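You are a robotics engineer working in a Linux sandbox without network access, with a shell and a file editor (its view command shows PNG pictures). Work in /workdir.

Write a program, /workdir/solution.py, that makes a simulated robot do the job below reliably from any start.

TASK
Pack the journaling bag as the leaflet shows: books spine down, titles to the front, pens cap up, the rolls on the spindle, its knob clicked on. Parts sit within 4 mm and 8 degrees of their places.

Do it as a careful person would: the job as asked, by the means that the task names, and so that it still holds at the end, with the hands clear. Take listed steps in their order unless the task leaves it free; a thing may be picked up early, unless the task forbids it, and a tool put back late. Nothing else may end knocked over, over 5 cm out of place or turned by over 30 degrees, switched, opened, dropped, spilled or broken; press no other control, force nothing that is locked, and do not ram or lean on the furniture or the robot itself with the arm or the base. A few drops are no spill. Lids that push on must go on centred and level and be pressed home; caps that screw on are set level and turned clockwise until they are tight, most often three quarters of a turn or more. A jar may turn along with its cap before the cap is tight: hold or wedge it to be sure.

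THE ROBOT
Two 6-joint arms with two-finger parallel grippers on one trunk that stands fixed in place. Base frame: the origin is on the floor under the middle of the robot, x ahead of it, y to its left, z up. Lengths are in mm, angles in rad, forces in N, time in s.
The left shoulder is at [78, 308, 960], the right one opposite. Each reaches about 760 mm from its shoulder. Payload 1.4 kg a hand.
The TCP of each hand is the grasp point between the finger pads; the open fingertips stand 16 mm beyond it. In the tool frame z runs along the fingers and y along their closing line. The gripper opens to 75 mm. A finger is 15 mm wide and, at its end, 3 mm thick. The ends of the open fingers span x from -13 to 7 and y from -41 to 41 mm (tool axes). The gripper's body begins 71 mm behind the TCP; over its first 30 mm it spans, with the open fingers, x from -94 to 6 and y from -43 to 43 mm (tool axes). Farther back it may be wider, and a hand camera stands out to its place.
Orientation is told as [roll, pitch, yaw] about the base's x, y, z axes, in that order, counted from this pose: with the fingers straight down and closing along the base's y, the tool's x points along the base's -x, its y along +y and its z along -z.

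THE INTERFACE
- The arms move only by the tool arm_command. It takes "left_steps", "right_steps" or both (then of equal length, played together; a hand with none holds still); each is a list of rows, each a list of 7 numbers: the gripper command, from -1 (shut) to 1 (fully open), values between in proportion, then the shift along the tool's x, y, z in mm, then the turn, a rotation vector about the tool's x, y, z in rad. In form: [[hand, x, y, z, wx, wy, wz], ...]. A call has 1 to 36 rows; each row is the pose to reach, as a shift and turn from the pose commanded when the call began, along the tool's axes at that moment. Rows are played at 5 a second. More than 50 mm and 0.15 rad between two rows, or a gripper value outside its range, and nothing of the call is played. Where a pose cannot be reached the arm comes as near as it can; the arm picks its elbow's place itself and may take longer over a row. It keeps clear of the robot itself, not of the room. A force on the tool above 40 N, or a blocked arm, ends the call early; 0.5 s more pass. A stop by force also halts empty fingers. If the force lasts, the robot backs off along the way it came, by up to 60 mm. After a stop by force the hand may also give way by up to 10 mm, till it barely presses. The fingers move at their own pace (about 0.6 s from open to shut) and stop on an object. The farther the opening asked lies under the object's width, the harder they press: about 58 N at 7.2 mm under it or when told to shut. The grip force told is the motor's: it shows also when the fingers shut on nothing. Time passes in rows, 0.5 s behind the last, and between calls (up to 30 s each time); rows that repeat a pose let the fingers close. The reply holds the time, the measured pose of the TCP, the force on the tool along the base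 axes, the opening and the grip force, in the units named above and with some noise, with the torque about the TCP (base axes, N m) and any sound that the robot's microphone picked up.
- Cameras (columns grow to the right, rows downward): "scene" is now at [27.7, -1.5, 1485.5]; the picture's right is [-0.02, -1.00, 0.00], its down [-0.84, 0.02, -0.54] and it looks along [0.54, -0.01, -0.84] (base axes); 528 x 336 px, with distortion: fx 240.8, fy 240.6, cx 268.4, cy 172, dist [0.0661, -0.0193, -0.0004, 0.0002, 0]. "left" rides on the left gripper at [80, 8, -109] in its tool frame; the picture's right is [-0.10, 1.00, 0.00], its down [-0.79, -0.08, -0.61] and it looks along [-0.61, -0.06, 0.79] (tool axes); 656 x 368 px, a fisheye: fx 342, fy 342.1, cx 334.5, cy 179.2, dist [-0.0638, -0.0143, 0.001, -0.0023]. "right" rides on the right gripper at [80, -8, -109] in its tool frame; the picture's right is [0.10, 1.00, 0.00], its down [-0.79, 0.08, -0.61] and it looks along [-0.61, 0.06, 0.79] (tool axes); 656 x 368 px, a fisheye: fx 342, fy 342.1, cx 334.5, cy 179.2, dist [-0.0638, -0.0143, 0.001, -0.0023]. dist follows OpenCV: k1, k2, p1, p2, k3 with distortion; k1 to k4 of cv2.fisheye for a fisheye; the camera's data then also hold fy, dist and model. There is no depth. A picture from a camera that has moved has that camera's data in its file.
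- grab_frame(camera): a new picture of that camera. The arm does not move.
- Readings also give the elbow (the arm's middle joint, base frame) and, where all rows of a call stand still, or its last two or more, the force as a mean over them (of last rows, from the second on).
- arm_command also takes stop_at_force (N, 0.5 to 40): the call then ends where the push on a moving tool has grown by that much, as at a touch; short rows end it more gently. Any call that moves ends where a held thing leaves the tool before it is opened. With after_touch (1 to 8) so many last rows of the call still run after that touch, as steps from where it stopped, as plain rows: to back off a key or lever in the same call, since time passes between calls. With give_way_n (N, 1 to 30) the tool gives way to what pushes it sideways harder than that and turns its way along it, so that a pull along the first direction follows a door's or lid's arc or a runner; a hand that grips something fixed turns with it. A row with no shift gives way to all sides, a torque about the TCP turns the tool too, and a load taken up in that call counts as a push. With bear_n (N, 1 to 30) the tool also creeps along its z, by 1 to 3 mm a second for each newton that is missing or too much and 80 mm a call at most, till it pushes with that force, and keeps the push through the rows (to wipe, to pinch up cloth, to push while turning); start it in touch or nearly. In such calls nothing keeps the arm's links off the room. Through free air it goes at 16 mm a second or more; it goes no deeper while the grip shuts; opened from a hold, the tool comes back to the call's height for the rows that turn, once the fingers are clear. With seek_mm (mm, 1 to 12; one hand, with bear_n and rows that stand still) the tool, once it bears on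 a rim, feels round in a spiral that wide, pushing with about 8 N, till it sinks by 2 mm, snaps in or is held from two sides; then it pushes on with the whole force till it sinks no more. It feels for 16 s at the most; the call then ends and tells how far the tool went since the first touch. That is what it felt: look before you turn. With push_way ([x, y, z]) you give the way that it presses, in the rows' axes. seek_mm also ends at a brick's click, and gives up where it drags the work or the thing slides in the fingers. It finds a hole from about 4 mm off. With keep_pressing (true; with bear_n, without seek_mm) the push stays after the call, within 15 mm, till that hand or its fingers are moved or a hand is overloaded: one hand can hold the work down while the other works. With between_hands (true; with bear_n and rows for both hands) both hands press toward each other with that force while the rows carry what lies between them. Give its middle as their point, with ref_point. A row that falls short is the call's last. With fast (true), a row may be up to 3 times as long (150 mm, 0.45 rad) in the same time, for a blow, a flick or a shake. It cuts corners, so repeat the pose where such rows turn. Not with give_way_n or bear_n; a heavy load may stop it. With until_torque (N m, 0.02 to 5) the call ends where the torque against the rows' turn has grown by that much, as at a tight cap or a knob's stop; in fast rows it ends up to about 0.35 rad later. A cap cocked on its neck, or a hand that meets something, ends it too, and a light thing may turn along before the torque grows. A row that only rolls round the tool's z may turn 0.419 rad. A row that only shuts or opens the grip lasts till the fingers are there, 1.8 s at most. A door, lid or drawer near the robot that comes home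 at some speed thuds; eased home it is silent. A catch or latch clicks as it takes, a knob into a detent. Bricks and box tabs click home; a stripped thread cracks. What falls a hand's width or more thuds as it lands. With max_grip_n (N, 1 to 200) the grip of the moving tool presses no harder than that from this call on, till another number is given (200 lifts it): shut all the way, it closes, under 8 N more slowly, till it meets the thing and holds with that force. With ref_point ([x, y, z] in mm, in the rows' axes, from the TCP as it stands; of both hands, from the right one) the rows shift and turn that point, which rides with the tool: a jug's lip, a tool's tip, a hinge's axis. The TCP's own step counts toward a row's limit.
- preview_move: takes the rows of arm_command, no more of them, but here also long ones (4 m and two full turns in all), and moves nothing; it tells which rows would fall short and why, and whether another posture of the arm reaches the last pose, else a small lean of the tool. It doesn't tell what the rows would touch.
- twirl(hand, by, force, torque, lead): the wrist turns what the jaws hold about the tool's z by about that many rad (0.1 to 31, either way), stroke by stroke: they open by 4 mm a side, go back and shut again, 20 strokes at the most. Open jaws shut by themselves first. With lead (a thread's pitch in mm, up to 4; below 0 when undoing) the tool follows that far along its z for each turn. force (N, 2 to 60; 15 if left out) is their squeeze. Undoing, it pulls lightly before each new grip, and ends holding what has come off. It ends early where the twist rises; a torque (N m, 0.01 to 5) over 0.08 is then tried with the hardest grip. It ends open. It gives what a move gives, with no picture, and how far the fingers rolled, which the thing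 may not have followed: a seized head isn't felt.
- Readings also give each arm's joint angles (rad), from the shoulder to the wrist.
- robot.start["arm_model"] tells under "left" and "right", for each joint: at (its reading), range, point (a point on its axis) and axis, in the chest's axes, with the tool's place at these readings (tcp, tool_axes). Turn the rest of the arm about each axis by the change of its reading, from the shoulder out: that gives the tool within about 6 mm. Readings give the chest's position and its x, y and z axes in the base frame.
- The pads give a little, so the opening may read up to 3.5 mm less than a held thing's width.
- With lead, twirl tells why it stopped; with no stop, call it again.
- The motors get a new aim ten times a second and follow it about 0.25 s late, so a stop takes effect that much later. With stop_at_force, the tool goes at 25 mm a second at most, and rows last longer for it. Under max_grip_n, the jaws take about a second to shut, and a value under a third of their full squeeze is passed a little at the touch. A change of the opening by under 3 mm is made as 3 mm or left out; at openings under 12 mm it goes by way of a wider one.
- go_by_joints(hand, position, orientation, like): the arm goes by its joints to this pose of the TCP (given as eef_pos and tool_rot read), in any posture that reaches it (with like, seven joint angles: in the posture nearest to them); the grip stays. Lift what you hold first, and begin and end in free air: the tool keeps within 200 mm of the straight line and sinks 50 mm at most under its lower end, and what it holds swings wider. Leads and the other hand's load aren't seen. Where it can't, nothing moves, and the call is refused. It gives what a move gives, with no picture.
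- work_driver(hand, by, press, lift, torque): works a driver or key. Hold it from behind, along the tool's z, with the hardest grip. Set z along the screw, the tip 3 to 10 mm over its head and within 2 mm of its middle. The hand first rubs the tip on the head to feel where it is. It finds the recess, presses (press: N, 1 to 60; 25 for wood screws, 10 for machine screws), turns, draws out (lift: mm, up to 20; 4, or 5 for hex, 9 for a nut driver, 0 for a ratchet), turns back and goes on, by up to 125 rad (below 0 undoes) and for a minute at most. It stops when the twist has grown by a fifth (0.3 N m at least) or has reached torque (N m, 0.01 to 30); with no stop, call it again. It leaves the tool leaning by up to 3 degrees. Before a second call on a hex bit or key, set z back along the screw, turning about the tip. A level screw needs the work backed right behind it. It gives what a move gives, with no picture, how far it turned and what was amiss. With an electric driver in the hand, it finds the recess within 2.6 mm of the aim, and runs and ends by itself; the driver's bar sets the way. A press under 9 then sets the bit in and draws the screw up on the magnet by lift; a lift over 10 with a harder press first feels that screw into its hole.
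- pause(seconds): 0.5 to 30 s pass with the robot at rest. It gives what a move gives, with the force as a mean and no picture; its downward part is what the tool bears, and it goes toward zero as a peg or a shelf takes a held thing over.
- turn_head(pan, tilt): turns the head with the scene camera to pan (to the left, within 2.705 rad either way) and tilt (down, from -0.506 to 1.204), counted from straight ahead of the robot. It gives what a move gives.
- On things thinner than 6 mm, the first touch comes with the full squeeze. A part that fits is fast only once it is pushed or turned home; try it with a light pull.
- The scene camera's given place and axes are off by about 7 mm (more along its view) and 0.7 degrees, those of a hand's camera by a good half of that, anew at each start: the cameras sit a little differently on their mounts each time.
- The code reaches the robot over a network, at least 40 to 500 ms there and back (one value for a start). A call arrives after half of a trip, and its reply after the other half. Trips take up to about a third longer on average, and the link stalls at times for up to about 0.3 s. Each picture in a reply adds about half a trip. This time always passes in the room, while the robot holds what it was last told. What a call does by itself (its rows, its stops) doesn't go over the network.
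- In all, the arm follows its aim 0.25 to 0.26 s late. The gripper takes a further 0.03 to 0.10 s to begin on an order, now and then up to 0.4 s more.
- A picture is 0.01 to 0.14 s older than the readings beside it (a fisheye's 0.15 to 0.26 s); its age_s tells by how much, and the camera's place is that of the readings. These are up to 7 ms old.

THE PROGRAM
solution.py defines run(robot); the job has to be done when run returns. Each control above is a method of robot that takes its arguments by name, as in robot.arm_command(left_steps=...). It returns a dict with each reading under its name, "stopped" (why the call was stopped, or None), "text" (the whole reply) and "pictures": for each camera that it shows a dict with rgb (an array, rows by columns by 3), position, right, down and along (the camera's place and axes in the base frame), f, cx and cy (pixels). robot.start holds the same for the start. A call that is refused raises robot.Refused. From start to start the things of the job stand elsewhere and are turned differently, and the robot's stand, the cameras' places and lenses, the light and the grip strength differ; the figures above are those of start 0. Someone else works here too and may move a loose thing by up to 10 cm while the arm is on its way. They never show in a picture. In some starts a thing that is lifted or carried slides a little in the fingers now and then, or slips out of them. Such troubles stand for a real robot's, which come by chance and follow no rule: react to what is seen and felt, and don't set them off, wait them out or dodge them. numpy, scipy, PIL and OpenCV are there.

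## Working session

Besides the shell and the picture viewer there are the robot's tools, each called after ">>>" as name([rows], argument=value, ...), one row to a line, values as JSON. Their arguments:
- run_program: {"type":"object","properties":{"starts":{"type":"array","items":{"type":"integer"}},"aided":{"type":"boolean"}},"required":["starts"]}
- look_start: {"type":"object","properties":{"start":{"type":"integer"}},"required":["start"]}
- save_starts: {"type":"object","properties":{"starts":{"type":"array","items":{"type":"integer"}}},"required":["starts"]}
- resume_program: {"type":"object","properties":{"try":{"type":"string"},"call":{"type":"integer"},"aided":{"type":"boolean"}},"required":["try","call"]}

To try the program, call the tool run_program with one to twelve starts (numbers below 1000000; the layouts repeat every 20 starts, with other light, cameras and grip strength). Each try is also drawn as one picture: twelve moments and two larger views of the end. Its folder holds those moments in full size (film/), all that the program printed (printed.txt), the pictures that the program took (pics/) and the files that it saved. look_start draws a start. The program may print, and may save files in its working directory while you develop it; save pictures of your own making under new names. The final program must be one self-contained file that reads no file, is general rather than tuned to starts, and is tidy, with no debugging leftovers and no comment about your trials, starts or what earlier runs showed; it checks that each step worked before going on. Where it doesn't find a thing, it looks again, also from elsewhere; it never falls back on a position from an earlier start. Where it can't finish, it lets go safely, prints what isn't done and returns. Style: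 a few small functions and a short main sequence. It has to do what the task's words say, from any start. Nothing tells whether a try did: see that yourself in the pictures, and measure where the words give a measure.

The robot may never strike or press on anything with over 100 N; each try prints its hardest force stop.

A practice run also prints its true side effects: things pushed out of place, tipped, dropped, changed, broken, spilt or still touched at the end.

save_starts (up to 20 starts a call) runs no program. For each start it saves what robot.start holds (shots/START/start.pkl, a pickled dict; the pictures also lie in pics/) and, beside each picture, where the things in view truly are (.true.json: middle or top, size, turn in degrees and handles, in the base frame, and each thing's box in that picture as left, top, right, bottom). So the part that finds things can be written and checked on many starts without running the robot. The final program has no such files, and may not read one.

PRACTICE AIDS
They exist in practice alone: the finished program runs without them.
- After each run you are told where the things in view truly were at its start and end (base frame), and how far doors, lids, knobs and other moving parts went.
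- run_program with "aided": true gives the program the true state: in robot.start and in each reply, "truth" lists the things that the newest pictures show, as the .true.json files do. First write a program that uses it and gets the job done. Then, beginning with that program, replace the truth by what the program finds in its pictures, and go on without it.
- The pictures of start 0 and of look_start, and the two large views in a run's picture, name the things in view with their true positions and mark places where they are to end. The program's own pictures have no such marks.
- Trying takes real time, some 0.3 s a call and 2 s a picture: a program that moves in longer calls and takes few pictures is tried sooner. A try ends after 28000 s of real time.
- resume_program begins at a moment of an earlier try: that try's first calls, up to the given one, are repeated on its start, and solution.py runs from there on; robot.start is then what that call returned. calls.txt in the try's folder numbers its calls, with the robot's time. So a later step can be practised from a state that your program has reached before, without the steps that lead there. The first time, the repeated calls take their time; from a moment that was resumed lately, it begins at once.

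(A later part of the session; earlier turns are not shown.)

```bash
cd /workdir; cat src/p8_room.py src/p9_job.py dev/hook.py dev/e1.py
```

```text
# ---------------------------------------------------------------- finding and following the things

CARRIERS = ('bag', 'rack', 'block')
WORK_AREA = (200, 800, -600, 600)
SURE = 0.3          # an outline counts as found when this share of it shows


class Room:
    """The robot and what it knows of the things before it."""

    def __init__(self, robot):
        self.robot, self.belief = robot, Belief()
        self.arms = [Arm(robot, self.belief, name) for name in ('left', 'right')]
        shapes = {'bag': bag_shape(), 'rack': rack_shape(), 'block': block_shape()} | part_shapes()
        self.things = {name: Thing(self.belief, name, shape) for name, shape in shapes.items()}
        self.bag, self.floor = self.things['bag'], 960.0
        self.head = Node(self.belief, np.eye(4), np.zeros(6))

    def known(self, without=None):
        return [thing for thing in self.things.values() if thing.found and thing is not without]

    def scene(self, without=None):
        return [(body.shape, body.pose) for body in self.arms + self.known(without)]

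    def blocks(self, without=None):
        """All that a hand has to keep clear of."""
        standing = [thing for thing in self.known(without) if thing.carrier not in self.arms]
        unknown = [(np.eye(4), (160, -2000, 0), (2000, 2000, self.floor - MARGIN), 0)]
        return FIXED + unknown + [block for thing in standing for block in blocks_of(thing)]

    def go(self, arm, goal):
        """Bring a tool to a pose, or as near above it as there is room, with the other arm out of the way."""
        for other in self.arms:
            if other is not arm:
                self.park(other)
        return arm.follow(route(arm, goal, self.blocks()))

    def park(self, arm):
        rest = shift(190, -510 * arm.side, 1030) @ spin(2, -arm.side) @ DOWN
        if np.linalg.norm(arm.pose[:3, 3] - rest[:3, 3]) > 60:
            arm.follow(route(arm, rest, self.blocks()))

    def head_view(self):
        for arm in self.arms:
            self.park(arm)
        self.robot.turn_head(pan=0.0, tilt=1.0)
        picture = self.robot.grab_frame(camera='scene')['pictures']['scene']
        self.head.put(given_pose(picture), [5, 5, 7, 0.01, 0.01, 0.01])
        return View(picture, self.head.pose)

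    def fit(self, view, camera, thing, extra=np.zeros(6)):
        view.pose = camera.pose
        spread = self.belief.spread_of(thing.slope_from(camera)) + covariance(extra)
        return fit_outline(view, thing.shape, thing.pose, spread, self.scene(thing))

    def track(self, view, camera, thing, doubt):
        """Bring a thing's pose up to date from a view; it may have shifted by `doubt`. Gives the fit."""
        fit = self.fit(view, camera, thing)
        if fit.length < 60:
            return fit
        if fit.quality < 0.55:
            other = self.fit(view, camera, thing, doubt)
            if other.quality > max(SURE, 1.25 * fit.quality) and other.length > 60:
                thing.loosen(doubt)
                fit = other
        if fit.quality > SURE and np.abs(fit.step * (1, 1, 1, 100, 100, 100)).max() > 3:
            self.belief.fuse(thing.slope_from(camera), fit.info, fit.pull, final=False)
            fit = self.fit(view, camera, thing)
        if fit.quality > SURE:
            self.belief.fuse(thing.slope_from(camera), fit.info, fit.pull)
        return fit

    def look(self, arm, *parts):
        """Take a picture with a hand's camera and follow the carriers and some parts in it."""
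        view = arm.photo()
        things = [self.things[name] for name in CARRIERS] + list(parts)
        return {thing.name: self.track(view, arm.camera, thing, self.doubt(thing)) for thing in things if thing.found}

    def doubt(self, thing):
        """How far a thing may have been nudged, or have slid in the fingers."""
        if thing.carrier in self.arms:
            return adjoint(inverse(thing.local)) * (3, 0.2, 5, 0.003, 0.1, 0.003)
        if thing.carrier is None:
            return sigmas(5, 0, 0, 0 if thing.shape.round else 10 / thing.shape.radius ** 1.1)
        return sigmas(1, 3, 0.03, 0)

    def find_carriers(self):
        """Find the bag, the rack and the block from the head, and with them the parts that they hold."""
        view = self.head_view()
        coarse, spread = View(view.picture, view.pose, 2), sigmas(12, 7, 0.012, 0.1)
        for name in CARRIERS:
            carrier, parts = self.things[name], {part: at for part, (home, at) in homes().items() if home == name}
            shape = Shape(*carrier.shape.solids, *[solid.moved(at) for part, at in parts.items() for solid in self.things[part].shape.solids])
            guesses = search(coarse, shape, self.scene(), WORK_AREA, np.radians(np.arange(0, 360, 12)), 300)[:30]
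            fit, pose = max(((fit_outline(view, shape, pose, covariance(spread), self.scene()), pose) for _, pose in guesses),
                            key=lambda entry: entry[0].quality)
            pose = pose @ pose_of(fit.step)
            carrier.put(on_table(*pose[:2, 3], heading(pose)), sigmas(15, 0.3, 0.002, 0.05))
            for part, at in parts.items():
                self.things[part].put(at, sigmas(0.7, 0.3, 0.025, 0 if self.things[part].shape.round else 0.01), carrier)
            self.track(view, self.head, carrier, np.zeros(6))

    def calibrate(self, arm):
        """Learn the errors of an arm and its camera from views of the fingers and the carriers."""
        used = []
        for name in ('bag', 'bag', 'rack' if arm.side < 0 else 'block', 'bag'):
            used.append(vantage(arm, self.things[name].pose[:3, 3] + (0, 0, 50), 210, self.blocks(), used))
            self.go(arm, used[-1])
            view = arm.photo()
            if len(used) == 1:
                slope = -adjoint(arm.camera.local) @ arm.camera.slope_from(arm)
                fit = fit_outline(view, arm.shape, arm.pose, self.belief.spread_of(slope), [])
                if fit.quality > SURE:
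                    self.belief.fuse(slope, fit.info, fit.pull)
            for name in CARRIERS:
                self.track(view, arm.camera, self.things[name], np.zeros(6))


# ---------------------------------------------------------------- moving one part

@dataclass
class Plan:
    """Which arm takes a part, with the tool's pose in the part's axes and the width gripped."""
    cost: float
    arm: Arm
    grip: np.ndarray
    width: float


def turned(pose, turns):
    return pose @ spin(2, np.arange(turns) * 2 * np.pi / turns)


def gaps_for(place):
    return [gap for gap in (0, 5, 10, 16, 22) if gap <= place.depth / 2]


def depth_of(part):
    """How deep a part stands in its hole."""
    return 0 if part.carrier is None else STAND_Z - part.local[2, 3]


def plan_move(room, part, place):
    grips, blocks, plans = grips_for(part.shape), room.blocks(part), []
    for arm in room.arms:
        pick, poses, _ = rate_holds(arm, grips, turned(part.pose, place.turns), blocks, depth_of(part), 12)
        put, _, _ = rate_holds(arm, grips, turned(room.bag.pose @ place.pose, place.turns), blocks, place.depth, 5, gaps_for(place))
        best = (grips.costs + pick + put).argmin()
        plans.append(Plan((grips.costs + pick + put)[best], arm, inverse(part.pose) @ poses[best] @ grips.poses[best], grips.widths[best]))
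    return min(plans, key=lambda plan: plan.cost)


def slide(arm, pose, height, pace):
    """Move the tool straight up or down to a height above a pose."""
    start = arm.meant[2, 3] - pose[2, 3]
    return arm.follow(column(arm, pose, np.linspace(start, height, int(abs(height - start) / 8) + 2)), pace)


def pinched(arm, part):
    """A part's pose in the tool's axes once the fingers have centred it and set it square to themselves."""
    local = inverse(arm.pose) @ part.pose
    across = unit(local[1, :3] * (1, 1, 0))
    across = local[:3, :3] @ (across if part.shape.round else across.round())
    local = pose_of(np.r_[0, 0, 0, np.cross(across, (0, 1, 0))]) @ local
    return shift(y=-local[1, 3]) @ local


def take(room, part, plan):
    arm, depth = plan.arm, depth_of(part)
    arm.asked = plan.width + 16
    room.go(arm, part.pose @ plan.grip)
    room.look(arm, part)
    slide(arm, part.pose @ plan.grip, 0, 14)
    room.look(arm, part)
    arm.settle(column(arm, part.pose @ plan.grip, [0])[0], 1.5)
    local = pinched(arm, part)
    arm.set_grip(0)
    part.put(local, adjoint(inverse(local)) * (0.8, 0.2, 0.8, 0.003, 0.012, 0.003), arm)
    arm.held = part
    slide(arm, arm.meant, depth + 12, 10)


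def run(robot):
    pass


# ================================================================ development hook
import pickle, time, traceback, sys, os
np.set_printoptions(suppress=True, linewidth=170, precision=1)
LOG = []; REAL = {}
def say(*a): print(f'[{len(LOG)}]', *a, flush=True)
class Spy:
    def __init__(s, robot): s.r, s.start, s.Refused = robot, robot.start, robot.Refused
    def __getattr__(s, name):
        if name.startswith('__'): raise AttributeError(name)
        def call(**kw):
            t0 = time.time(); r = getattr(s.r, name)(**kw); REAL[name] = REAL.get(name, 0) + time.time() - t0
            slim = dict(r)
            if 'pictures' in r: slim['pictures'] = {k: {**p, 'rgb': cv2.imencode('.png', np.asarray(p['rgb']))[1]} for k, p in r['pictures'].items()}
            LOG.append((name, kw, slim)); s.last = r
            if r.get('stopped'): say('STOPPED', r['stopped'])
            return r
        return call
    def __reduce__(s): return (int, (0,))
def wrap(owner, name, after):
    old = getattr(owner, name) if not isinstance(owner, dict) else owner[name]
    def new(*a, **k):
        r = old(*a, **k); after(r, *a, **k); return r
    setattr(owner, name, new) if not isinstance(owner, dict) else owner.__setitem__(name, new)
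SHOTS = []
def after_track(fit, room, view, camera, thing, doubt):
    if not SHOTS or SHOTS[-1]['call'] != len(LOG): SHOTS.append(dict(call=len(LOG), fits={}))
    s = SHOTS[-1]; s['fits'][thing.name] = (fit.quality, fit.length, fit.step)
    s['camera'] = camera.pose; s['poses'] = {t.name: t.pose for t in room.known()}; s['arms'] = [(a.side, a.opening, a.pose) for a in room.arms]
wrap(Room, 'track', after_track)
def fits(): return ' '.join(f"{n[:6]}:{q:.2f}/{l:.0f}/{np.linalg.norm(st[:3]):.1f}" for n, (q, l, st) in SHOTS[-1]['fits'].items() if l > 60 or n not in CARRIERS)
wrap(Room, 'look', lambda r, room, arm, *p: say('look', arm.name[0], fits()))
def register():
    import types
    m = types.ModuleType('<run_path>'); m.__dict__.update(globals()); sys.modules['<run_path>'] = m
def checkpoint(room, tag):
    if 'run_path' in __name__: register(); pickle.dump(room, open(f'ck_{len(LOG)}.pkl', 'wb')); say('checkpoint', tag)
def restore(robot, run, call):
    import glob
    register(); room = pickle.load(open(glob.glob(f'/workdir/runs/{run:03d}_*')[0] + f'/ck_{call}.pkl', 'rb'))
    room.robot = robot; LOG.extend([None] * call)
    for a in room.arms: a.robot = robot
    return room
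_run = run
def run(robot):
    spy = Spy(robot); t0 = time.time()
    try: globals().get('experiment', _run)(spy)
    except BaseException: traceback.print_exc(file=sys.stdout)
    say(f'end real {time.time() - t0:.0f}s cpu {time.process_time():.0f}s', {k: round(v) for k, v in REAL.items()})
    if 'run_path' in __name__: pickle.dump(dict(start=robot.start, log=LOG, shots=SHOTS), open('log.pkl', 'wb'))

def off(room, part, seat):
    s = step_of(inverse(room.bag.pose @ seat) @ part.pose); return f'xyz {s[:3]} deg {np.degrees(s[3:])} F {part.carrier.force if part.carrier in room.arms else ""}'
def insert(room, arm, part, place):
    grips = Grips(inverse(part.local)[None], np.array([arm.opening]), np.zeros(1))
    cost, poses, gaps = rate_holds(arm, grips, turned(room.bag.pose @ place.pose, place.turns), room.blocks(), place.depth, 5, gaps_for(place))
    seat, gap = inverse(room.bag.pose) @ poses[0], gaps[0]
    say('put cost', cost, 'gap', gap, 'opening', arm.opening)
    tool = lambda: room.bag.pose @ seat @ inverse(part.local)
    room.go(arm, tool()); room.look(arm, part); say('above', off(room, part, seat))
    slide(arm, tool(), place.depth + 7, 10); say('hover', off(room, part, seat))
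    arm.settle(column(arm, tool(), [place.depth + 6])[0], 0.5, 1); say('settled', off(room, part, seat))
    room.look(arm, part); say('seen', off(room, part, seat)); checkpoint(room, part.name)
    for attempt in range(4):
        arm.settle(column(arm, tool(), [place.depth + 5])[0], 0.5, 2); say('settled', off(room, part, seat))
        slide(arm, tool(), place.depth - 12, 3); say('pushed', off(room, part, seat))
        if (inverse(room.bag.pose @ seat) @ part.pose)[2, 3] < place.depth - 5: break
        room.look(arm, part); say('contact', off(room, part, seat))
        slide(arm, tool(), place.depth + 6, 5)
    slide(arm, tool(), gap - (6 if gap == 0 else 0), 6); say('down', off(room, part, seat))
    room.look(arm, part)
    arm.set_grip(arm.opening + 7); arm.held = None
    part.put(seat, sigmas(0.7, 3, 0.025, 0 if part.shape.round else 0.01), room.bag)
    slide(arm, arm.meant, 45, 12); room.look(arm, part); say('left', off(room, part, seat))
def experiment(robot):
    room = Room(robot); room.find_carriers(); say('head', fits())
    for arm in room.arms: room.calibrate(arm)
    room.floor = 0; checkpoint(room, 'cal')
    for name, place in leaflet().items():
        part = room.things[name]
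        if name in ('ticket album', 'pocket diary', 'eraser', 'paste stick', 'ruler', 'red pen'):
            plan = plan_move(room, part, place); say('====', name, plan.arm.name, f'{plan.cost:.1f} w{plan.width:.0f}', plan.grip[:3, 3], plan.grip[:3, 2])
            take(room, part, plan); insert(room, plan.arm, part, place)
```

```bash
cd /workdir; cat dev/show.py dev/lib.py dev/shapefit.py dev/replay0.py; ls runs; ls runs/010_start13 | head -40; cat runs/010_start13/printed.txt
```

```text
# show.py run cols scale call.. [-n] : pictures of a logged run with the fitted outlines
from lib import *
SH={'bag':bag_shape(),'rack':rack_shape(),'block':block_shape()}|part_shapes()
def load(run):
    return pickle.load(open(glob.glob(f'/workdir/runs/{int(run):03d}_*')[0]+'/log.pkl','rb'))
def picture(D,call):
    p=dict(list(D['log'][call-1-D.get('first',0)][2]['pictures'].values())[0]); p['rgb']=cv2.imdecode(p['rgb'],1); return p
def shot(D,call): return [s for s in D['shots'] if s['call']==call][-1]
def outlines(D,call,names=None):
    s=shot(D,call); v=View(picture(D,call),s['camera']); hands=[(gripper_shape(a,round(w,1)),p) for a,w,p in s['arms']]
    sc={n:(SH[n],p) for n,p in s['poses'].items()}
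    return v,[Outline(v,*sc[n],hands+[x for k,x in sc.items() if k!=n],2000) for n in names or s['fits'] if n in sc]
if __name__=='__main__':
    a=[x for x in sys.argv[1:] if x[0]!='-']; D=load(a[0]); ims=[]
    calls=list(map(int,a[3:])) or [s['call'] for s in D['shots']]
    for c in calls:
        try: v,o=outlines(D,c)
        except IndexError: p=picture(D,c); v,o=View(p,given_pose(p)),[]
        im=overlay(v,[] if '-n' in sys.argv else o,max(float(a[2]),1),gain=1.3); im=cv2.resize(np.ascontiguousarray(im),(int(656*float(a[2])),int(368*float(a[2]))),interpolation=cv2.INTER_AREA)
        cv2.putText(im,str(c),(4,16),0,.55,(0,255,255),1); ims.append(im)
    tile(ims,int(a[1]))
import glob,pickle,json,time,sys
exec(compile(''.join(open(f).read() for f in sorted(glob.glob('/workdir/src/p[0-9]*.py'))),'/workdir/dev/all.py','exec'))
open('/workdir/dev/all.py','w').write(''.join(open(f).read() for f in sorted(glob.glob('/workdir/src/p[0-9]*.py'))))
np.set_printoptions(suppress=True,linewidth=170,precision=2)
def truth(s):
    T=[]
    for f in glob.glob(f'/workdir/shots/{s}/pics/*.true.json'):
        L=json.load(open(f))['things']
        if len(L)>len(T): T=L
    return T
def overlay(view,outs,s=2,crop=None,gain=1):
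    im=cv2.resize(np.clip(view.picture['rgb'][...,::-1]*float(gain),0,255).astype(np.uint8),None,fx=s,fy=s,interpolation=cv2.INTER_CUBIC)
    k=im.shape[1]/view.size[0]
    for o in outs:
        if len(o.pixels)==0: continue
        d,l=o.match(np.zeros(6),2.)
        for p,a,b in zip(o.pixels,d,l):
            c=(0,255,0) if b>.3 and abs(a)<.7 else (0,255,255) if b>.3 else (0,0,255)
            cv2.circle(im,tuple(((p+.5)*k-.5).round().astype(int)),0 if s<2 else 1,c,-1)
    if crop is not None:
        (x,y),w=crop; im=cv2.getRectSubPix(im,(int(w*s),int(w*s)),(float(x*s),float(y*s)))
    return im[::-1,::-1] if view.fisheye else im
def tile(ims,cols,f='a'):
    ims=list(ims)
    while len(ims)%cols: ims.append(ims[0]*0)
    cv2.imwrite(f'/workdir/v/{f}.png',np.vstack([np.hstack(ims[i:i+cols]) for i in range(0,len(ims),cols)]))
from replay0 import *
_init=Solid.__init__
def _keep(self,corners,*a): _init(self,corners,*a); self.raw=np.array(corners,float)
Solid.__init__=_keep
def allsolids(sh): return list(sh.solids)+[h for s in sh.solids for h in s.holes]
def displacement(build,p):
    "shape and, per edge sample, d point / d params"
    sh=build(**p); S=allsolids(sh); D=[]
    dC=[[t.raw-s.raw for s,t in zip(S,allsolids(build(**{**p,k:p[k]+.05})))] for k in p]; P=[]
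    for j,s in enumerate(S):
        rel=s.raw[None]-s.edges[:,None,0]; t=unit(s.edges[:,1])[:,None]; al=(rel*t).sum(-1); on=np.linalg.norm(rel-al[...,None]*t,axis=-1)<1e-3
        a=np.where(on,al,1e9).argmin(1); b=np.where(on,al,-1e9).argmax(1); r=np.arange(len(a)); u=(-al[r,a]/(al[r,b]-al[r,a]))[:,None,None]
        d=np.stack([c[j] for c in dC],-1)/.05; D.append(d[a]*(1-u)+d[b]*u); P.append(s.edges[:,0])
    return sh,np.vstack(D),cKDTree(np.vstack(P))
def refit(builds,p0,obs,reaches=(5,4,3,2,2,1.5),free=(.4,.4,.5,.003,.003,.003),prior=3.,gfree=None):
    "obs: groups; a group is a list of (key,view,pose,scene) that share one small step, in the frame `anchor`"
    p=dict(p0); n=len(p); steps=np.zeros((len(obs),6))
    for reach in reaches:
        M={k:displacement(b,p) for k,b in builds.items()}; x=np.array([p[k]-p0[k] for k in p])
        Hs=np.eye(n)/prior**2; g=-x/prior**2; keep=[]; Q=[]
        for v,(anchor,group) in enumerate(obs):
            A=[];J=[];d=[];l=[]
            for key,view,pose,scene in group:
                sh,D,tree=M[key]; an=anchor(view); pose2=an@pose_of(steps[v])@inverse(an)@pose
                o=Outline(view,sh,pose2,scene,1500)
                if len(o.pixels)<10: continue
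                dd,ll=o.match(np.zeros(6),reach); j=np.einsum('nij,ni->nj',o.slopes,o.normals)
                A.append(np.einsum('ni,nik->nk',j[:,:3],D[tree.query(o.points)[1]])); J.append(j@adjoint(inverse(pose)@an)); d.append(dd); l.append(ll)
            if not A: keep.append(None); continue
            A,J,d,l=np.vstack(A),np.vstack(J),np.concatenate(d),np.concatenate(l)
            w=l/(1+(d/(.4*reach))**2); Q.append(np.mean(l*np.exp(-d*d)))
            D=J.T*w@J+np.diag(np.array(free)**-2.); e=J.T*w@d-steps[v]/np.square(free); Cc=A.T*w@J
            Hs+=A.T*w@A-Cc@np.linalg.solve(D,Cc.T); g+=A.T*w@d-Cc@np.linalg.solve(D,e); keep.append((D,e,Cc))
        x=np.linalg.solve(Hs,g); p={k:p[k]+dx for k,dx in zip(p,x)}
        for v,k in enumerate(keep):
            if k: steps[v]+=np.linalg.solve(k[0],k[1]-k[2].T@x)
    sd=np.sqrt(np.diag(inverse(Hs)))
    print(' q %.2f n %d '%(np.mean(Q),len(Q)),', '.join(f"{k}={p[k]:.1f}{'?' if s>.5 else ''}" for k,s in zip(p,sd)))
    return p,steps
def observations(o,name,minlen=60,key=0):
    return [(lambda v,p=x['poses'][name]:p,[(key,x['view'],x['poses'][name],x['hand']+[(SH[k],p) for k,p in x['poses'].items() if k!=name])]) for x in o if any(n==name and f.length>minlen for n,f,_ in x['rec'])]
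from lib import *
def read_pose(st,h):
    p=shift(*st[h+'_eef_pos']); p[:3,:3]=Rotation.from_euler('xyz',st[h+'_tool_rot']).as_matrix(); return p@DOWN
SH={'bag':bag_shape(),'rack':rack_shape(),'block':block_shape()}
for n,b in BOOKS.items(): SH[n]=book_shape(*b[:4])
for n,b in PENS.items(): SH[n]=pen_shape(b[0])
for n,b in ROLLS.items(): SH[n]=roll_shape(b)
for n,b in OTHERS.items(): SH[n]=b()
TN=['bag',*BOOKS,*PENS,'ruler','paste stick','eraser','correction roller','peg stamp','ink pad']
ZL=1
def replay(run,s,last,seeds={},verbose=True,order=None,use=None):
    L=pickle.load(open(f'/workdir/runs/{run}/log.pkl','rb'))['log'][:last]
    B=Belief(); A={};C={};M={}
    for h,side in(('left',-1),('right',1)):
        l=[l for l in L if l['h']==h][0]; M[h]=inverse(read_pose(l['st'],h))@given_pose(l['pic'])
        A[h]=ArmModel(B,side); A[h].read(read_pose(L[0]['st'],h)); C[h]=Node(B,M[h],[2,2,4,.005,.005,.005],A[h])
    T={n:Thing(B,n,SH[n]) for n in SH}; tr=dict(zip(TN,truth(s)))
    P={n:shift(*t['centre'][:2],t['foot_top_z'][0])@spin(2,np.radians(t['yaw'])) for n,t in tr.items()}
    for n in TN: T[n].put(P[n],sigmas(.6,.3,.002 if P[n][2,3]==750 else .02,.008))
    T['rack'].put(P['pocket diary']@shift(0,19,-6),sigmas(2,.3,.002,.008)); T['block'].put(P['red pen']@shift(0,-23,-6),sigmas(2,.3,.002,.008))
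    out=[]; done={}
    for n in('bag','rack','block'): B.loosen(T[n].slots[2:3],[ZL])
    if s==5:
        for i,Tco in pickle.load(open('bag.pkl','rb'))[1].items():
            h=L[i]['h']; A[h].read(given_pose(L[i]['pic'])@inverse(M[h])); I=np.diag(np.array([1,1,2,.01,.01,.005])**-2.)
            B.fuse(T['bag'].slope_from(C[h]),I,I@step_of(inverse(T['bag'].pose)@C[h].pose@Tco@shift(z=54-DECK_Z)))
    for i in order or range(len(L)):
        l=L[i]
        h=l['h']; A[h].read(given_pose(l['pic'])@inverse(M[h])); w=l['st'][h+'_gripper_width']; v=View(l['pic'],C[h].pose); rec=[]
        for n,(j,u,z) in seeds.items():
            if j==i:
                import base0; r=C[h].pose[:3,:3]@base0.rays(l['pic'],[655-u[0],367-u[1]])[0]; o=C[h].pose[:3,3]; p=o+r*(750+z-o[2])/r[2]
                T[n].put(on_table(p[0],p[1],0),sigmas(4,.3,.002,.0))
        G=gripper_shape(A[h].side,w); hand=lambda:[(G,A[h].pose)]
        t0=time.time()
        if w>70:
            H=adjoint(np.eye(4))@(-C[h].slope_from(A[h])); H=-adjoint(C[h].local)@C[h].slope_from(A[h])
            f=fit_outline(v,G,A[h].pose,H@B.cov@H.T,[]); rec.append(('hand',f,f.quality>.3))
            if f.quality>.3 and h not in done: B.fuse(H,f.info,f.pull); done[h]=1
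        for n,t in T.items():
            if not t.found: continue
            v.pose=C[h].pose; H=t.slope_from(C[h]); sc=hand()+[(u.shape,u.pose) for u in T.values() if u is not t and u.found]
            f=fit_outline(v,t.shape,t.pose,H@B.cov@H.T,sc)
            if f.length>60:
                ok=f.quality>(.25 if n in('rack','block') else .2 if n in seeds else .3) and (use is None or n in use)
                if ok: B.fuse(H,f.info,f.pull)
                rec.append((n,f,ok))
        v.pose=C[h].pose
        out.append(dict(i=i,view=v,hand=hand(),tool=A[h].pose,w=w,h=h,poses={n:t.pose for n,t in T.items() if t.found},rec=rec))
        if verbose: print(i,h[0],f'{time.time()-t0:.1f}s',' '.join(f'{n.split()[0][:4]}:{f.quality:.2f}' for n,f,ok in rec))
    return out,T,A,C
def outs(o,names=None):
    sc={n:(SH[n],p) for n,p in o['poses'].items()}
    return [Outline(o['view'],*sc[n],o['hand']+[x for k,x in sc.items() if k!=n],2000) for n in names or sc]
S13={'knob':(26,(221,278),3),'cream roll':(26,(381,287),15),'black roll':(24,(275,282),15),'teal roll':(24,(354,207),15)}
002_start1
003_start0
004_start0
005_start5
006_start5
007_start13
008_start13
009_start13
010_start13
calls.txt
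ck_106.pkl
ck_143.pkl
ck_173.pkl
ck_22.pkl
ck_36.pkl
ck_55.pkl
ck_77.pkl
film
film.png
log.pkl
pics
printed.txt
solution.py
[4] head bag:0.55/818/2.0 rack:0.41/145/2.3 block:0.45/221/1.8
[22] checkpoint cal
[22] ==== ticket album left 0.5 w10 [-2.1  0.  73.7] [ 0.3 -0.  -1. ]
[25] look l bag:0.48/835/2.9 rack:0.25/577/4.6 ticket:0.44/622/1.9
[27] look l bag:0.30/254/1.2 rack:0.24/444/1.5 ticket:0.42/805/2.1
[31] put cost [0.1] gap 0 opening 9.1
[33] look l bag:0.42/2446/1.2 block:0.31/68/0.5 ticket:0.43/736/2.0
[33] above xyz [ 1.5 -1.4 71. ] deg [-0.  -0.8 -0.5] F [-4.   2.9 -1.6]
[34] hover xyz [ 0.7 -3.1 49.1] deg [-0.6  0.3 -0.2] F [ 3.3 -1.6  0.2]
[35] settled xyz [ 0.  -2.6 48.3] deg [-0.5  0.3 -0.3] F [ 1.4  0.5 -0.8]
[36] look l bag:0.45/2883/2.0 ticket:0.43/767/0.3
[36] seen xyz [ 0.8 -3.6 47.4] deg [-0.8  0.4 -0.4] F [ 1.4  0.5 -0.8]
[36] checkpoint ticket album
[38] settled xyz [-0.1  0.5 53.5] deg [ 0.2 -0.   0.1] F [-2.3  0.9 -0.9]
[39] pushed xyz [ 0.7 -0.3 33.7] deg [ 0.   0.1 -0.1] F [ 1.1 -0.8 -0.4]
[40] down xyz [ 1.1 -0.4  6.2] deg [ 0.3  0.2 -0.1] F [ 2.6 -1.4  6. ]
[41] look l bag:0.43/3437/0.8 ticket:0.40/642/0.2
[44] look l bag:0.44/2912/1.8 block:0.42/79/0.6 ticket:0.50/611/0.7
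[44] left xyz [-0.6 -0.1  6.8] deg [-0.6  1.8  0. ] F 
[44] ==== pocket diary left 3.0 w12 [-3.1  0.  90.4] [ 0.4 -0.  -0.9]
[46] look l bag:0.43/1001/1.0 rack:0.21/600/0.7 block:0.34/101/1.0 pocket:0.37/637/1.7
[48] look l bag:0.34/392/0.5 rack:0.29/705/1.6 pocket:0.31/865/0.6
[50] put cost [2.1] gap 22 opening 11.4
[52] look l bag:0.41/1455/1.0 block:0.40/85/0.4 pocket:0.36/750/1.2
[52] above xyz [ -0.6  -1.5 120.4] deg [ 4.1 -2.1 -0.2] F [-1.7  0.9 -2.3]
[53] hover xyz [-0.8 -2.8 50.7] deg [-0.5  0.4  0.2] F [ 1.6 -0.9 -0.5]
[54] settled xyz [ 0.3 -0.6 52.7] deg [-0.1  0.2 -0.1] F [-2.7  1.6 -1.3]
[55] look l bag:0.41/2275/1.4 pocket:0.40/743/0.4
[55] seen xyz [ 1.  -1.2 52.6] deg [-0.5  0.1 -0.1] F [-2.7  1.6 -1.3]
[55] checkpoint pocket diary
[57] settled xyz [ 1.7  1.8 60. ] deg [ 0.8 -0.5 -0. ] F [-1.1  1.1 -2. ]
[58] pushed xyz [-1.  -1.2 28.6] deg [-0.5  0.4 -0. ] F [ 4.2 -3.4  0.1]
[59] down xyz [-0.9 -1.2 15.1] deg [-0.5  0.5 -0. ] F [ 3.5 -2.1 -1. ]
[60] look l bag:0.39/2755/0.6 pocket:0.39/686/0.1
[63] look l bag:0.39/2167/1.1 block:0.45/61/0.3 pocket:0.37/510/0.6
[63] left xyz [-0.7 -1.2  5.7] deg [-0.4  0.7  0. ] F 
[63] ==== eraser right 0.8 w22 [-0.  -2.1 53.7] [ 0.   0.3 -1. ]
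[66] look r bag:0.42/1500/2.7 block:0.51/1064/1.7 eraser:0.59/222/0.4
[68] look r bag:0.37/1052/1.1 block:0.44/1222/0.6 eraser:0.55/264/0.5
[72] put cost [0.1] gap 0 opening 18.6
[74] look r bag:0.39/2768/2.6 rack:0.12/608/1.9 block:0.28/101/0.2 eraser:0.35/212/1.7
[74] above xyz [ 3.1  2.9 70.7] deg [ 1.2 -0.2 -0. ] F [-2.4 -2.8 -1.3]
[75] hover xyz [ 0.3 -0.3 24.8] deg [-0.2 -0.1  0.1] F [4.7 5.1 0.6]
[76] settled xyz [ 0.3  0.7 24.6] deg [ 0.1 -0.1  0.1] F [-1.1 -0.6 -0.8]
[77] look r bag:0.33/2911/2.3 rack:0.07/768/0.7 eraser:0.40/157/0.4
[77] seen xyz [-0.3 -2.2 25.4] deg [ 0.2 -0.1  0.3] F [-1.1 -0.6 -0.8]
[77] checkpoint eraser
[79] settled xyz [-1.5 -0.9 27.3] deg [ 0.1 -0.   0.3] F [0.8 0.2 0.3]
[80] pushed xyz [ 0.8 -1.5 18.5] deg [0.1 0.2 0. ] F [-0.4  1.8  5.8]
[81] look r bag:0.35/2842/1.1 rack:0.08/739/1.0 eraser:0.44/135/0.5
[81] contact xyz [ 0.9 -1.3 19.6] deg [ 0.3  0.2 -0.1] F [-0.4  1.8  5.8]
[83] settled xyz [ 0.9  1.1 24.1] deg [-0.1  0.1 -0.2] F [ 0.5  0.7 -0.1]
[84] pushed xyz [ 0.4  0.1 18.7] deg [0.2 0.7 0.1] F [-1.5 -0.1  4.3]
[85] look r bag:0.35/2870/1.0 rack:0.07/737/1.0 eraser:0.38/145/0.3
[85] contact xyz [ 0.5 -0.2 19.5] deg [ 0.1  0.6 -0. ] F [-1.5 -0.1  4.3]
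[88] settled xyz [ 0.2 -0.6 24.9] deg [-0.1  0.  -0.1] F [ 1.2  0.5 -0.8]
[89] pushed xyz [-0.5 -0.3  5.1] deg [-0.1  0.1 -0.1] F [-0.2  0.4  0.3]
[90] down xyz [-1.1  0.  -2.1] deg [-0.   0.2 -0. ] F [1.4 1.7 5. ]
[91] look r bag:0.38/2586/1.8 rack:0.08/795/0.7 eraser:0.39/63/0.2
[94] look r bag:0.35/2974/0.5 rack:0.32/688/0.3 eraser:0.35/158/1.9
[94] left xyz [-0.8 -0.6 -1.6] deg [ 1.4 -0.4 -0.3] F 
[94] ==== paste stick right 0.3 w20 [-1.  -0.3 78.9] [ 0.1  0.  -1. ]
[96] look r bag:0.35/1086/1.4 block:0.48/1104/1.8 paste :0.55/164/0.5
[98] look r bag:0.39/632/2.8 block:0.42/1177/0.8 paste :0.44/256/0.7
[101] put cost [0.] gap 0 opening 18.6
[103] look r bag:0.31/2359/3.2 paste :0.30/233/2.4
[103] above xyz [ 1.3  0.7 79. ] deg [ 0.1 -0.1 -0.5] F [1.1 0.4 0.9]
[104] hover xyz [ 0.3  0.5 38.5] deg [ 0.   0.1 -0.3] F [ 0.3 -0.5  0.2]
[105] settled xyz [ 1.2  0.4 34.9] deg [ 0.  -0.1 -0.2] F [-0.5 -0.2 -1.4]
[106] look r bag:0.38/2579/3.8 paste :0.31/227/2.4
[106] seen xyz [-3.4 -0.7 35.4] deg [ 0.2  0.4 -0.3] F [-0.5 -0.2 -1.4]
[106] checkpoint paste stick
[108] settled xyz [-0.8 -1.9 34. ] deg [-0.2 -0.1  0.4] F [-0.1 -0.2 -0.4]
[109] pushed xyz [-1.4  2.  25.5] deg [ 0.2  0.3 -0.3] F [1.4 1.3 5.7]
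[110] look r bag:0.37/2543/0.8 paste :0.42/206/0.4
[110] contact xyz [ 0.6  1.7 25.8] deg [ 0.4  0.2 -0.4] F [1.4 1.3 5.7]
[112] settled xyz [ 1.3  1.1 34.8] deg [ 0.1  0.1 -0.2] F [ 0.3  0.3 -0.1]
[113] pushed xyz [-0.3  0.7 26. ] deg [0.2 0.1 0. ] F [2.  1.  5.5]
[114] look r bag:0.38/2567/1.1 paste :0.40/201/0.3
[114] contact xyz [ 1.7  0.5 26.2] deg [ 0.4 -0.1 -0.1] F [2.  1.  5.5]
[117] settled xyz [-0.8  0.6 35.9] deg [0.1 0.1 0. ] F [-1.2 -0.8  0.2]
[118] pushed xyz [-1.9  1.  26.3] deg [ 0.1  0.3 -0. ] F [1.2 1.8 7.9]
[119] look r bag:0.37/2564/0.6 paste :0.39/239/0.2
[119] contact xyz [-0.3  0.5 26.2] deg [ 0.3  0.1 -0. ] F [1.2 1.8 7.9]
[122] settled xyz [ 3.  -0.6 33.8] deg [-0.3 -0.3 -0.2] F [-1.6 -0.9 -1.3]
[123] pushed xyz [-2.7  3.  26.4] deg [ 0.7  0.5 -0.1] F [1.6 2.2 6.4]
[124] look r bag:0.38/2587/0.6 paste :0.42/224/0.1
[124] contact xyz [-1.5  2.1 26.7] deg [ 0.7  0.4 -0.1] F [1.6 2.2 6.4]
[126] down xyz [-1.5  4.  24.6] deg [ 1.7 -0.1  0.3] F [-0.5  2.9 14.8]
[127] look r bag:0.40/2594/2.0 paste :0.43/219/0.1
[130] look r bag:0.36/2667/3.0 paste :0.12/168/3.6
[130] left xyz [0. 0. 0.] deg [-0.  0.  0.] F 
[130] ==== ruler right 0.1 w4 [  0.   0. 144.] [-0. -0. -1.]
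[132] look r bag:0.31/1236/2.3 block:0.51/673/2.3 ruler:0.49/136/0.2
[134] look r bag:0.33/686/1.0 block:0.50/850/1.2 ruler:0.42/246/0.3
[138] put cost [0.] gap 0 opening 2.7
[140] look r bag:0.37/2074/2.0 rack:0.11/114/0.9 ruler:0.42/241/1.1
[140] above xyz [ 4.1  2.  69.7] deg [ 0.6  0.1 -0.3] F [-4.6 -2.2 -1.6]
[141] hover xyz [-0.5 -1.  52.8] deg [-0.  -0.1  0.4] F [2.  1.3 1.3]
[142] settled xyz [-0.8 -0.3 52.2] deg [ 0.2 -0.   0.1] F [-0.3 -0.7  0.6]
[143] look r bag:0.37/2263/1.6 rack:0.15/92/0.4 ruler:0.38/245/0.3
[143] seen xyz [ 1.4 -0.6 51.8] deg [ 0.3 -0.2 -0.1] F [-0.3 -0.7  0.6]
[143] checkpoint ruler
[145] settled xyz [ 0.  -0.9 51.7] deg [ 0.1 -0.1 -0. ] F [-0.5 -1.3 -0.8]
[146] pushed xyz [-1.8  0.5 42.4] deg [0.5 0.4 0.2] F [2.1 1.8 3.6]
[147] look r bag:0.36/2277/1.6 rack:0.11/85/0.4 ruler:0.36/239/0.3
[147] contact xyz [ 0.9  0.5 42.2] deg [ 0.7  0.2 -0. ] F [2.1 1.8 3.6]
[150] settled xyz [ 0.8 -0.4 48.8] deg [-0.2 -0.1 -0.1] F [-0.1  0.9 -1.1]
[151] pushed xyz [-0.6  2.5 42.5] deg [ 0.8  0.6 -0.2] F [2.6 1.8 4.3]
[152] look r bag:0.38/2223/1.2 rack:0.11/68/0.1 ruler:0.41/216/0.2
[152] contact xyz [ 1.4  2.  42.1] deg [ 0.9  0.4 -0.3] F [2.6 1.8 4.3]
[155] settled xyz [ 0.9  0.5 50.7] deg [ 0.2 -0.1 -0.1] F [ 0.7  0.  -0.3]
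[156] pushed xyz [-0.6  0.6 34. ] deg [ 0.1  0.1 -0. ] F [2.7 1.7 0.9]
[157] down xyz [-1.9  0.7 -2.7] deg [ 0.3  0.3 -0. ] F [0.9 1.1 3.2]
[158] look r bag:0.39/2521/0.5 ruler:0.46/191/0.1
[161] look r bag:0.39/2273/1.3 ruler:0.49/192/0.5
[161] left xyz [ 0.1 -0.1  0.5] deg [ 0.2  0.  -0.1] F 
[161] ==== red pen right 0.3 w13 [ -2.1   0.  128.7] [ 0.3 -0.  -1. ]
[163] look r bag:0.40/294/3.2 block:0.50/1138/1.5 red pe:0.33/155/0.2
[165] look r bag:0.31/73/1.2 block:0.49/1164/1.3 red pe:0.35/257/0.2
[167] put cost [0.1] gap 0 opening 11.8
[170] look r bag:0.34/2113/1.0 rack:0.21/202/2.2 block:0.47/265/0.6 red pe:0.38/206/0.9
[170] above xyz [ -6.   -3.8 112.3] deg [-7.1 -1.8 -0.1] F [-4.1 -1.4 -1.2]
[171] hover xyz [  4.4 -21.3  57.5] deg [-4.5 -1.4 -0.1] F [-2.2 -1.2 -1.4]
[172] settled xyz [  2.2 -16.7  51.9] deg [-3.5 -0.8  0. ] F [-1.9 -1.5 -0.5]
[173] look r bag:0.31/2718/2.6 rack:0.29/234/1.4 block:0.44/187/0.3 red pe:0.35/207/0.3
[173] seen xyz [  0.8 -16.4  51.9] deg [-3.5 -0.9 -0.1] F [-1.9 -1.5 -0.5]
[173] checkpoint red pen
[175] settled xyz [  1.6 -10.   55. ] deg [-2.9 -0.8  0. ] F [ 2.4  1.9 -1.1]
[176] pushed xyz [ 0.8  3.1 40.9] deg [-0.2 -0.2 -0.2] F [3.9 1.3 1.7]
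[177] down xyz [ 1.6  3.6 -1.9] deg [-0.2 -0.2 -0.2] F [3.8 2.5 0.9]
[178] look r bag:0.35/2309/2.7 rack:0.28/265/2.6 block:0.49/106/0.7 red pe:0.37/187/0.2
[181] look r bag:0.25/2337/1.9 rack:0.35/220/3.1 block:0.49/94/0.7 red pe:0.44/145/2.4
[181] left xyz [0.5 3.5 3.7] deg [-2.9  1.  -0. ] F 
[181] end real 892s cpu 41s {'arm_command': 720, 'turn_head': 2, 'grab_frame': 132}
```

```bash
cd /workdir; grep -h -B1 "go_by_joints" runs/*/calls.txt | cut -c1-150 | head -30; cat > solution.py <<'E'
import time, os
def run(robot):
    t=time.time(); print('begin', time.strftime('%H:%M:%S'), os.cpu_count(), os.uname().nodename)
    r=robot.pause(seconds=10); print('pause', round(time.time()-t,1), r['time_s']); t=time.time()
    r=robot.arm_command(left_steps=[[1,0,0,-i,0,0,0] for i in range(1,36)]); print('move', round(time.time()-t,1), r['time_s']); t=time.time()
    r=robot.arm_command(left_steps=[[1,0,0,i,0,0,0] for i in range(1,36)], right_steps=[[1,0,0,i,0,0,0] for i in range(1,36)]); print('both', round(time.time()-t,1), r['time_s'])
    print('end', time.strftime('%H:%M:%S'))
E
(top -b -d 5 -n 40 -w 120 | grep -A8 "^top" > /tmp/top.txt &) ; hostname
```

```text
bash: hostname: command not found
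```

>>> run_program(starts=[13,13,13,13])

```text
start 13: the program ran to its end; ended at 26 s after 3 calls; force stops 0; side effects: none; picture: runs/011_start13/film.png
truly, at the start (base frame, mm): journaling bag middle [465.0, -49.0, 805.0], turned -97.0 degrees; ticket album middle [353.0, 205.0, 796.0], turned -88.0 degrees; pocket diary middle [391.0, 207.0, 802.0], turned -88.0 degrees; sketchbook middle [429.0, 208.0, 808.0], turned -88.0 degrees; travel journal middle [467.0, 209.0, 816.0], turned -88.0 degrees; felt pen middle [453.0, -322.0, 823.0], turned -87.0 degrees; felt pen middle [496.0, -267.0, 823.0], turned -87.0 degrees; felt pen middle [411.0, -377.0, 823.0], turned -87.0 degrees; felt pen middle [499.0, -319.0, 823.0], turned -87.0 degrees; felt pen middle [456.0, -374.0, 823.0], turned -87.0 degrees; short ruler middle [454.0, -270.0, 831.0], turned -87.0 degrees; paste stick middle [407.0, -325.0, 810.0], turned -87.0 degrees; sleeved eraser middle [358.0, -276.0, 798.0], turned -87.0 degrees; correction roller middle [291.0, -153.0, 786.0], turned -30.0 degrees; peg stamp middle [295.0, -6.0, 780.0], turned -155.0 degrees; small ink pad middle [293.0, -314.0, 777.0], turned 65.0 degrees
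truly, at the end (base frame, mm): journaling bag middle [465.0, -49.0, 805.0], turned -97.0 degrees; ticket album middle [353.0, 205.0, 796.0], turned -88.0 degrees; pocket diary middle [391.0, 207.0, 802.0], turned -88.0 degrees; sketchbook middle [429.0, 208.0, 808.0], turned -88.0 degrees; travel journal middle [467.0, 209.0, 816.0], turned -88.0 degrees; felt pen middle [453.0, -322.0, 823.0], turned -87.0 degrees; felt pen middle [496.0, -267.0, 823.0], turned -87.0 degrees; felt pen middle [411.0, -377.0, 823.0], turned -87.0 degrees; felt pen middle [499.0, -319.0, 823.0], turned -87.0 degrees; felt pen middle [456.0, -374.0, 823.0], turned -87.0 degrees; short ruler middle [454.0, -270.0, 831.0], turned -87.0 degrees; paste stick middle [407.0, -325.0, 810.0], turned -87.0 degrees; sleeved eraser middle [358.0, -276.0, 798.0], turned -87.0 degrees; correction roller middle [291.0, -153.0, 786.0], turned -30.0 degrees; peg stamp middle [295.0, -6.0, 780.0], turned -155.0 degrees; small ink pad middle [293.0, -314.0, 777.0], turned 65.0 degrees
begin 19:49:53 2 vm
pause 7.3 10.6
move 6.7 18.4
both 6.1 26.1
end 19:50:13
```

```bash
grep -v "^Tasks\|^MiB\|^$\|PID\|^--" /tmp/top.txt | cut -c1-110 | head -40
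```

```text
top - 19:49:06 up  1:54,  0 users,  load average: 0.01, 0.04, 0.07
%Cpu(s):  2.5 us,  0.0 sy,  0.0 ni, 97.5 id,  0.0 wa,  0.0 hi,  0.0 si,  0.0 st 
    1 root      10 -10   65820  13376   9984 S   0.0   0.3   0:15.98 process_api
    2 root      20   0       0      0      0 S   0.0   0.0   0:00.00 kthreadd
top - 19:49:11 up  1:54,  0 users,  load average: 0.01, 0.04, 0.07
%Cpu(s):  0.1 us,  0.2 sy,  0.0 ni, 99.7 id,  0.0 wa,  0.0 hi,  0.0 si,  0.0 st 
  439 root      20   0   31004  25372   5640 S   0.4   0.6   0:18.73 python3.13
    1 root      10 -10   65820  13376   9984 S   0.2   0.3   0:15.99 process_api
top - 19:49:16 up  1:54,  0 users,  load average: 0.01, 0.04, 0.07
%Cpu(s):  0.1 us,  0.0 sy,  0.0 ni, 99.9 id,  0.0 wa,  0.0 hi,  0.0 si,  0.0 st 
    1 root      10 -10   65820  13376   9984 S   0.2   0.3   0:16.00 process_api
  439 root      20   0   31004  25372   5640 S   0.2   0.6   0:18.74 python3.13
top - 19:49:21 up  1:54,  0 users,  load average: 0.01, 0.04, 0.07
%Cpu(s):  0.2 us,  0.1 sy,  0.0 ni, 99.7 id,  0.0 wa,  0.0 hi,  0.0 si,  0.0 st 
  439 root      20   0   31004  25372   5640 S   0.4   0.6   0:18.76 python3.13
    1 root      10 -10   65304  13064   9984 S   0.2   0.3   0:16.01 process_api
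top - 19:49:26 up  1:54,  0 users,  load average: 0.01, 0.04, 0.07
%Cpu(s):  0.1 us,  0.1 sy,  0.0 ni, 99.8 id,  0.0 wa,  0.0 hi,  0.0 si,  0.0 st 
  439 root      20   0   31004  25372   5640 S   0.4   0.6   0:18.78 python3.13
 1644 root      20   0       0      0      0 I   0.2   0.0   0:06.88 kdamond.0
top - 19:49:31 up  1:54,  0 users,  load average: 0.01, 0.04, 0.07
%Cpu(s):  0.2 us,  0.0 sy,  0.0 ni, 99.8 id,  0.0 wa,  0.0 hi,  0.0 si,  0.0 st 
    1 root      10 -10   65304  13064   9984 S   0.2   0.3   0:16.02 process_api
  439 root      20   0   31004  25372   5640 S   0.2   0.6   0:18.79 python3.13
top - 19:49:36 up  1:54,  0 users,  load average: 0.01, 0.04, 0.06
%Cpu(s):  0.2 us,  0.0 sy,  0.0 ni, 99.8 id,  0.0 wa,  0.0 hi,  0.0 si,  0.0 st 
    1 root      10 -10   65304  13064   9984 S   0.2   0.3   0:16.03 process_api
  439 root      20   0   31004  25372   5640 S   0.2   0.6   0:18.80 python3.13
top - 19:49:41 up  1:54,  0 users,  load average: 0.09, 0.05, 0.07
%Cpu(s):  0.1 us,  0.1 sy,  0.0 ni, 99.7 id,  0.0 wa,  0.0 hi,  0.0 si,  0.1 st 
  439 root      20   0   31004  25372   5640 S   0.4   0.6   0:18.82 python3.13
 1644 root      20   0       0      0      0 I   0.2   0.0   0:06.90 kdamond.0
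top - 19:49:46 up  1:54,  0 users,  load average: 0.08, 0.05, 0.07
%Cpu(s):  0.1 us,  0.1 sy,  0.0 ni, 99.8 id,  0.0 wa,  0.0 hi,  0.0 si,  0.0 st 
    1 root      10 -10   65304  13064   9984 S   0.2   0.3   0:16.04 process_api
  439 root      20   0   31004  25372   5640 S   0.2   0.6   0:18.83 python3.13
top - 19:49:51 up  1:54,  0 users,  load average: 0.07, 0.05, 0.07
%Cpu(s):  0.1 us,  0.1 sy,  0.0 ni, 99.8 id,  0.0 wa,  0.0 hi,  0.0 si,  0.0 st 
  439 root      20   0   31004  25372   5640 S   0.4   0.6   0:18.85 python3.13
 1644 root      20   0       0      0      0 I   0.4   0.0   0:06.93 kdamond.0
```

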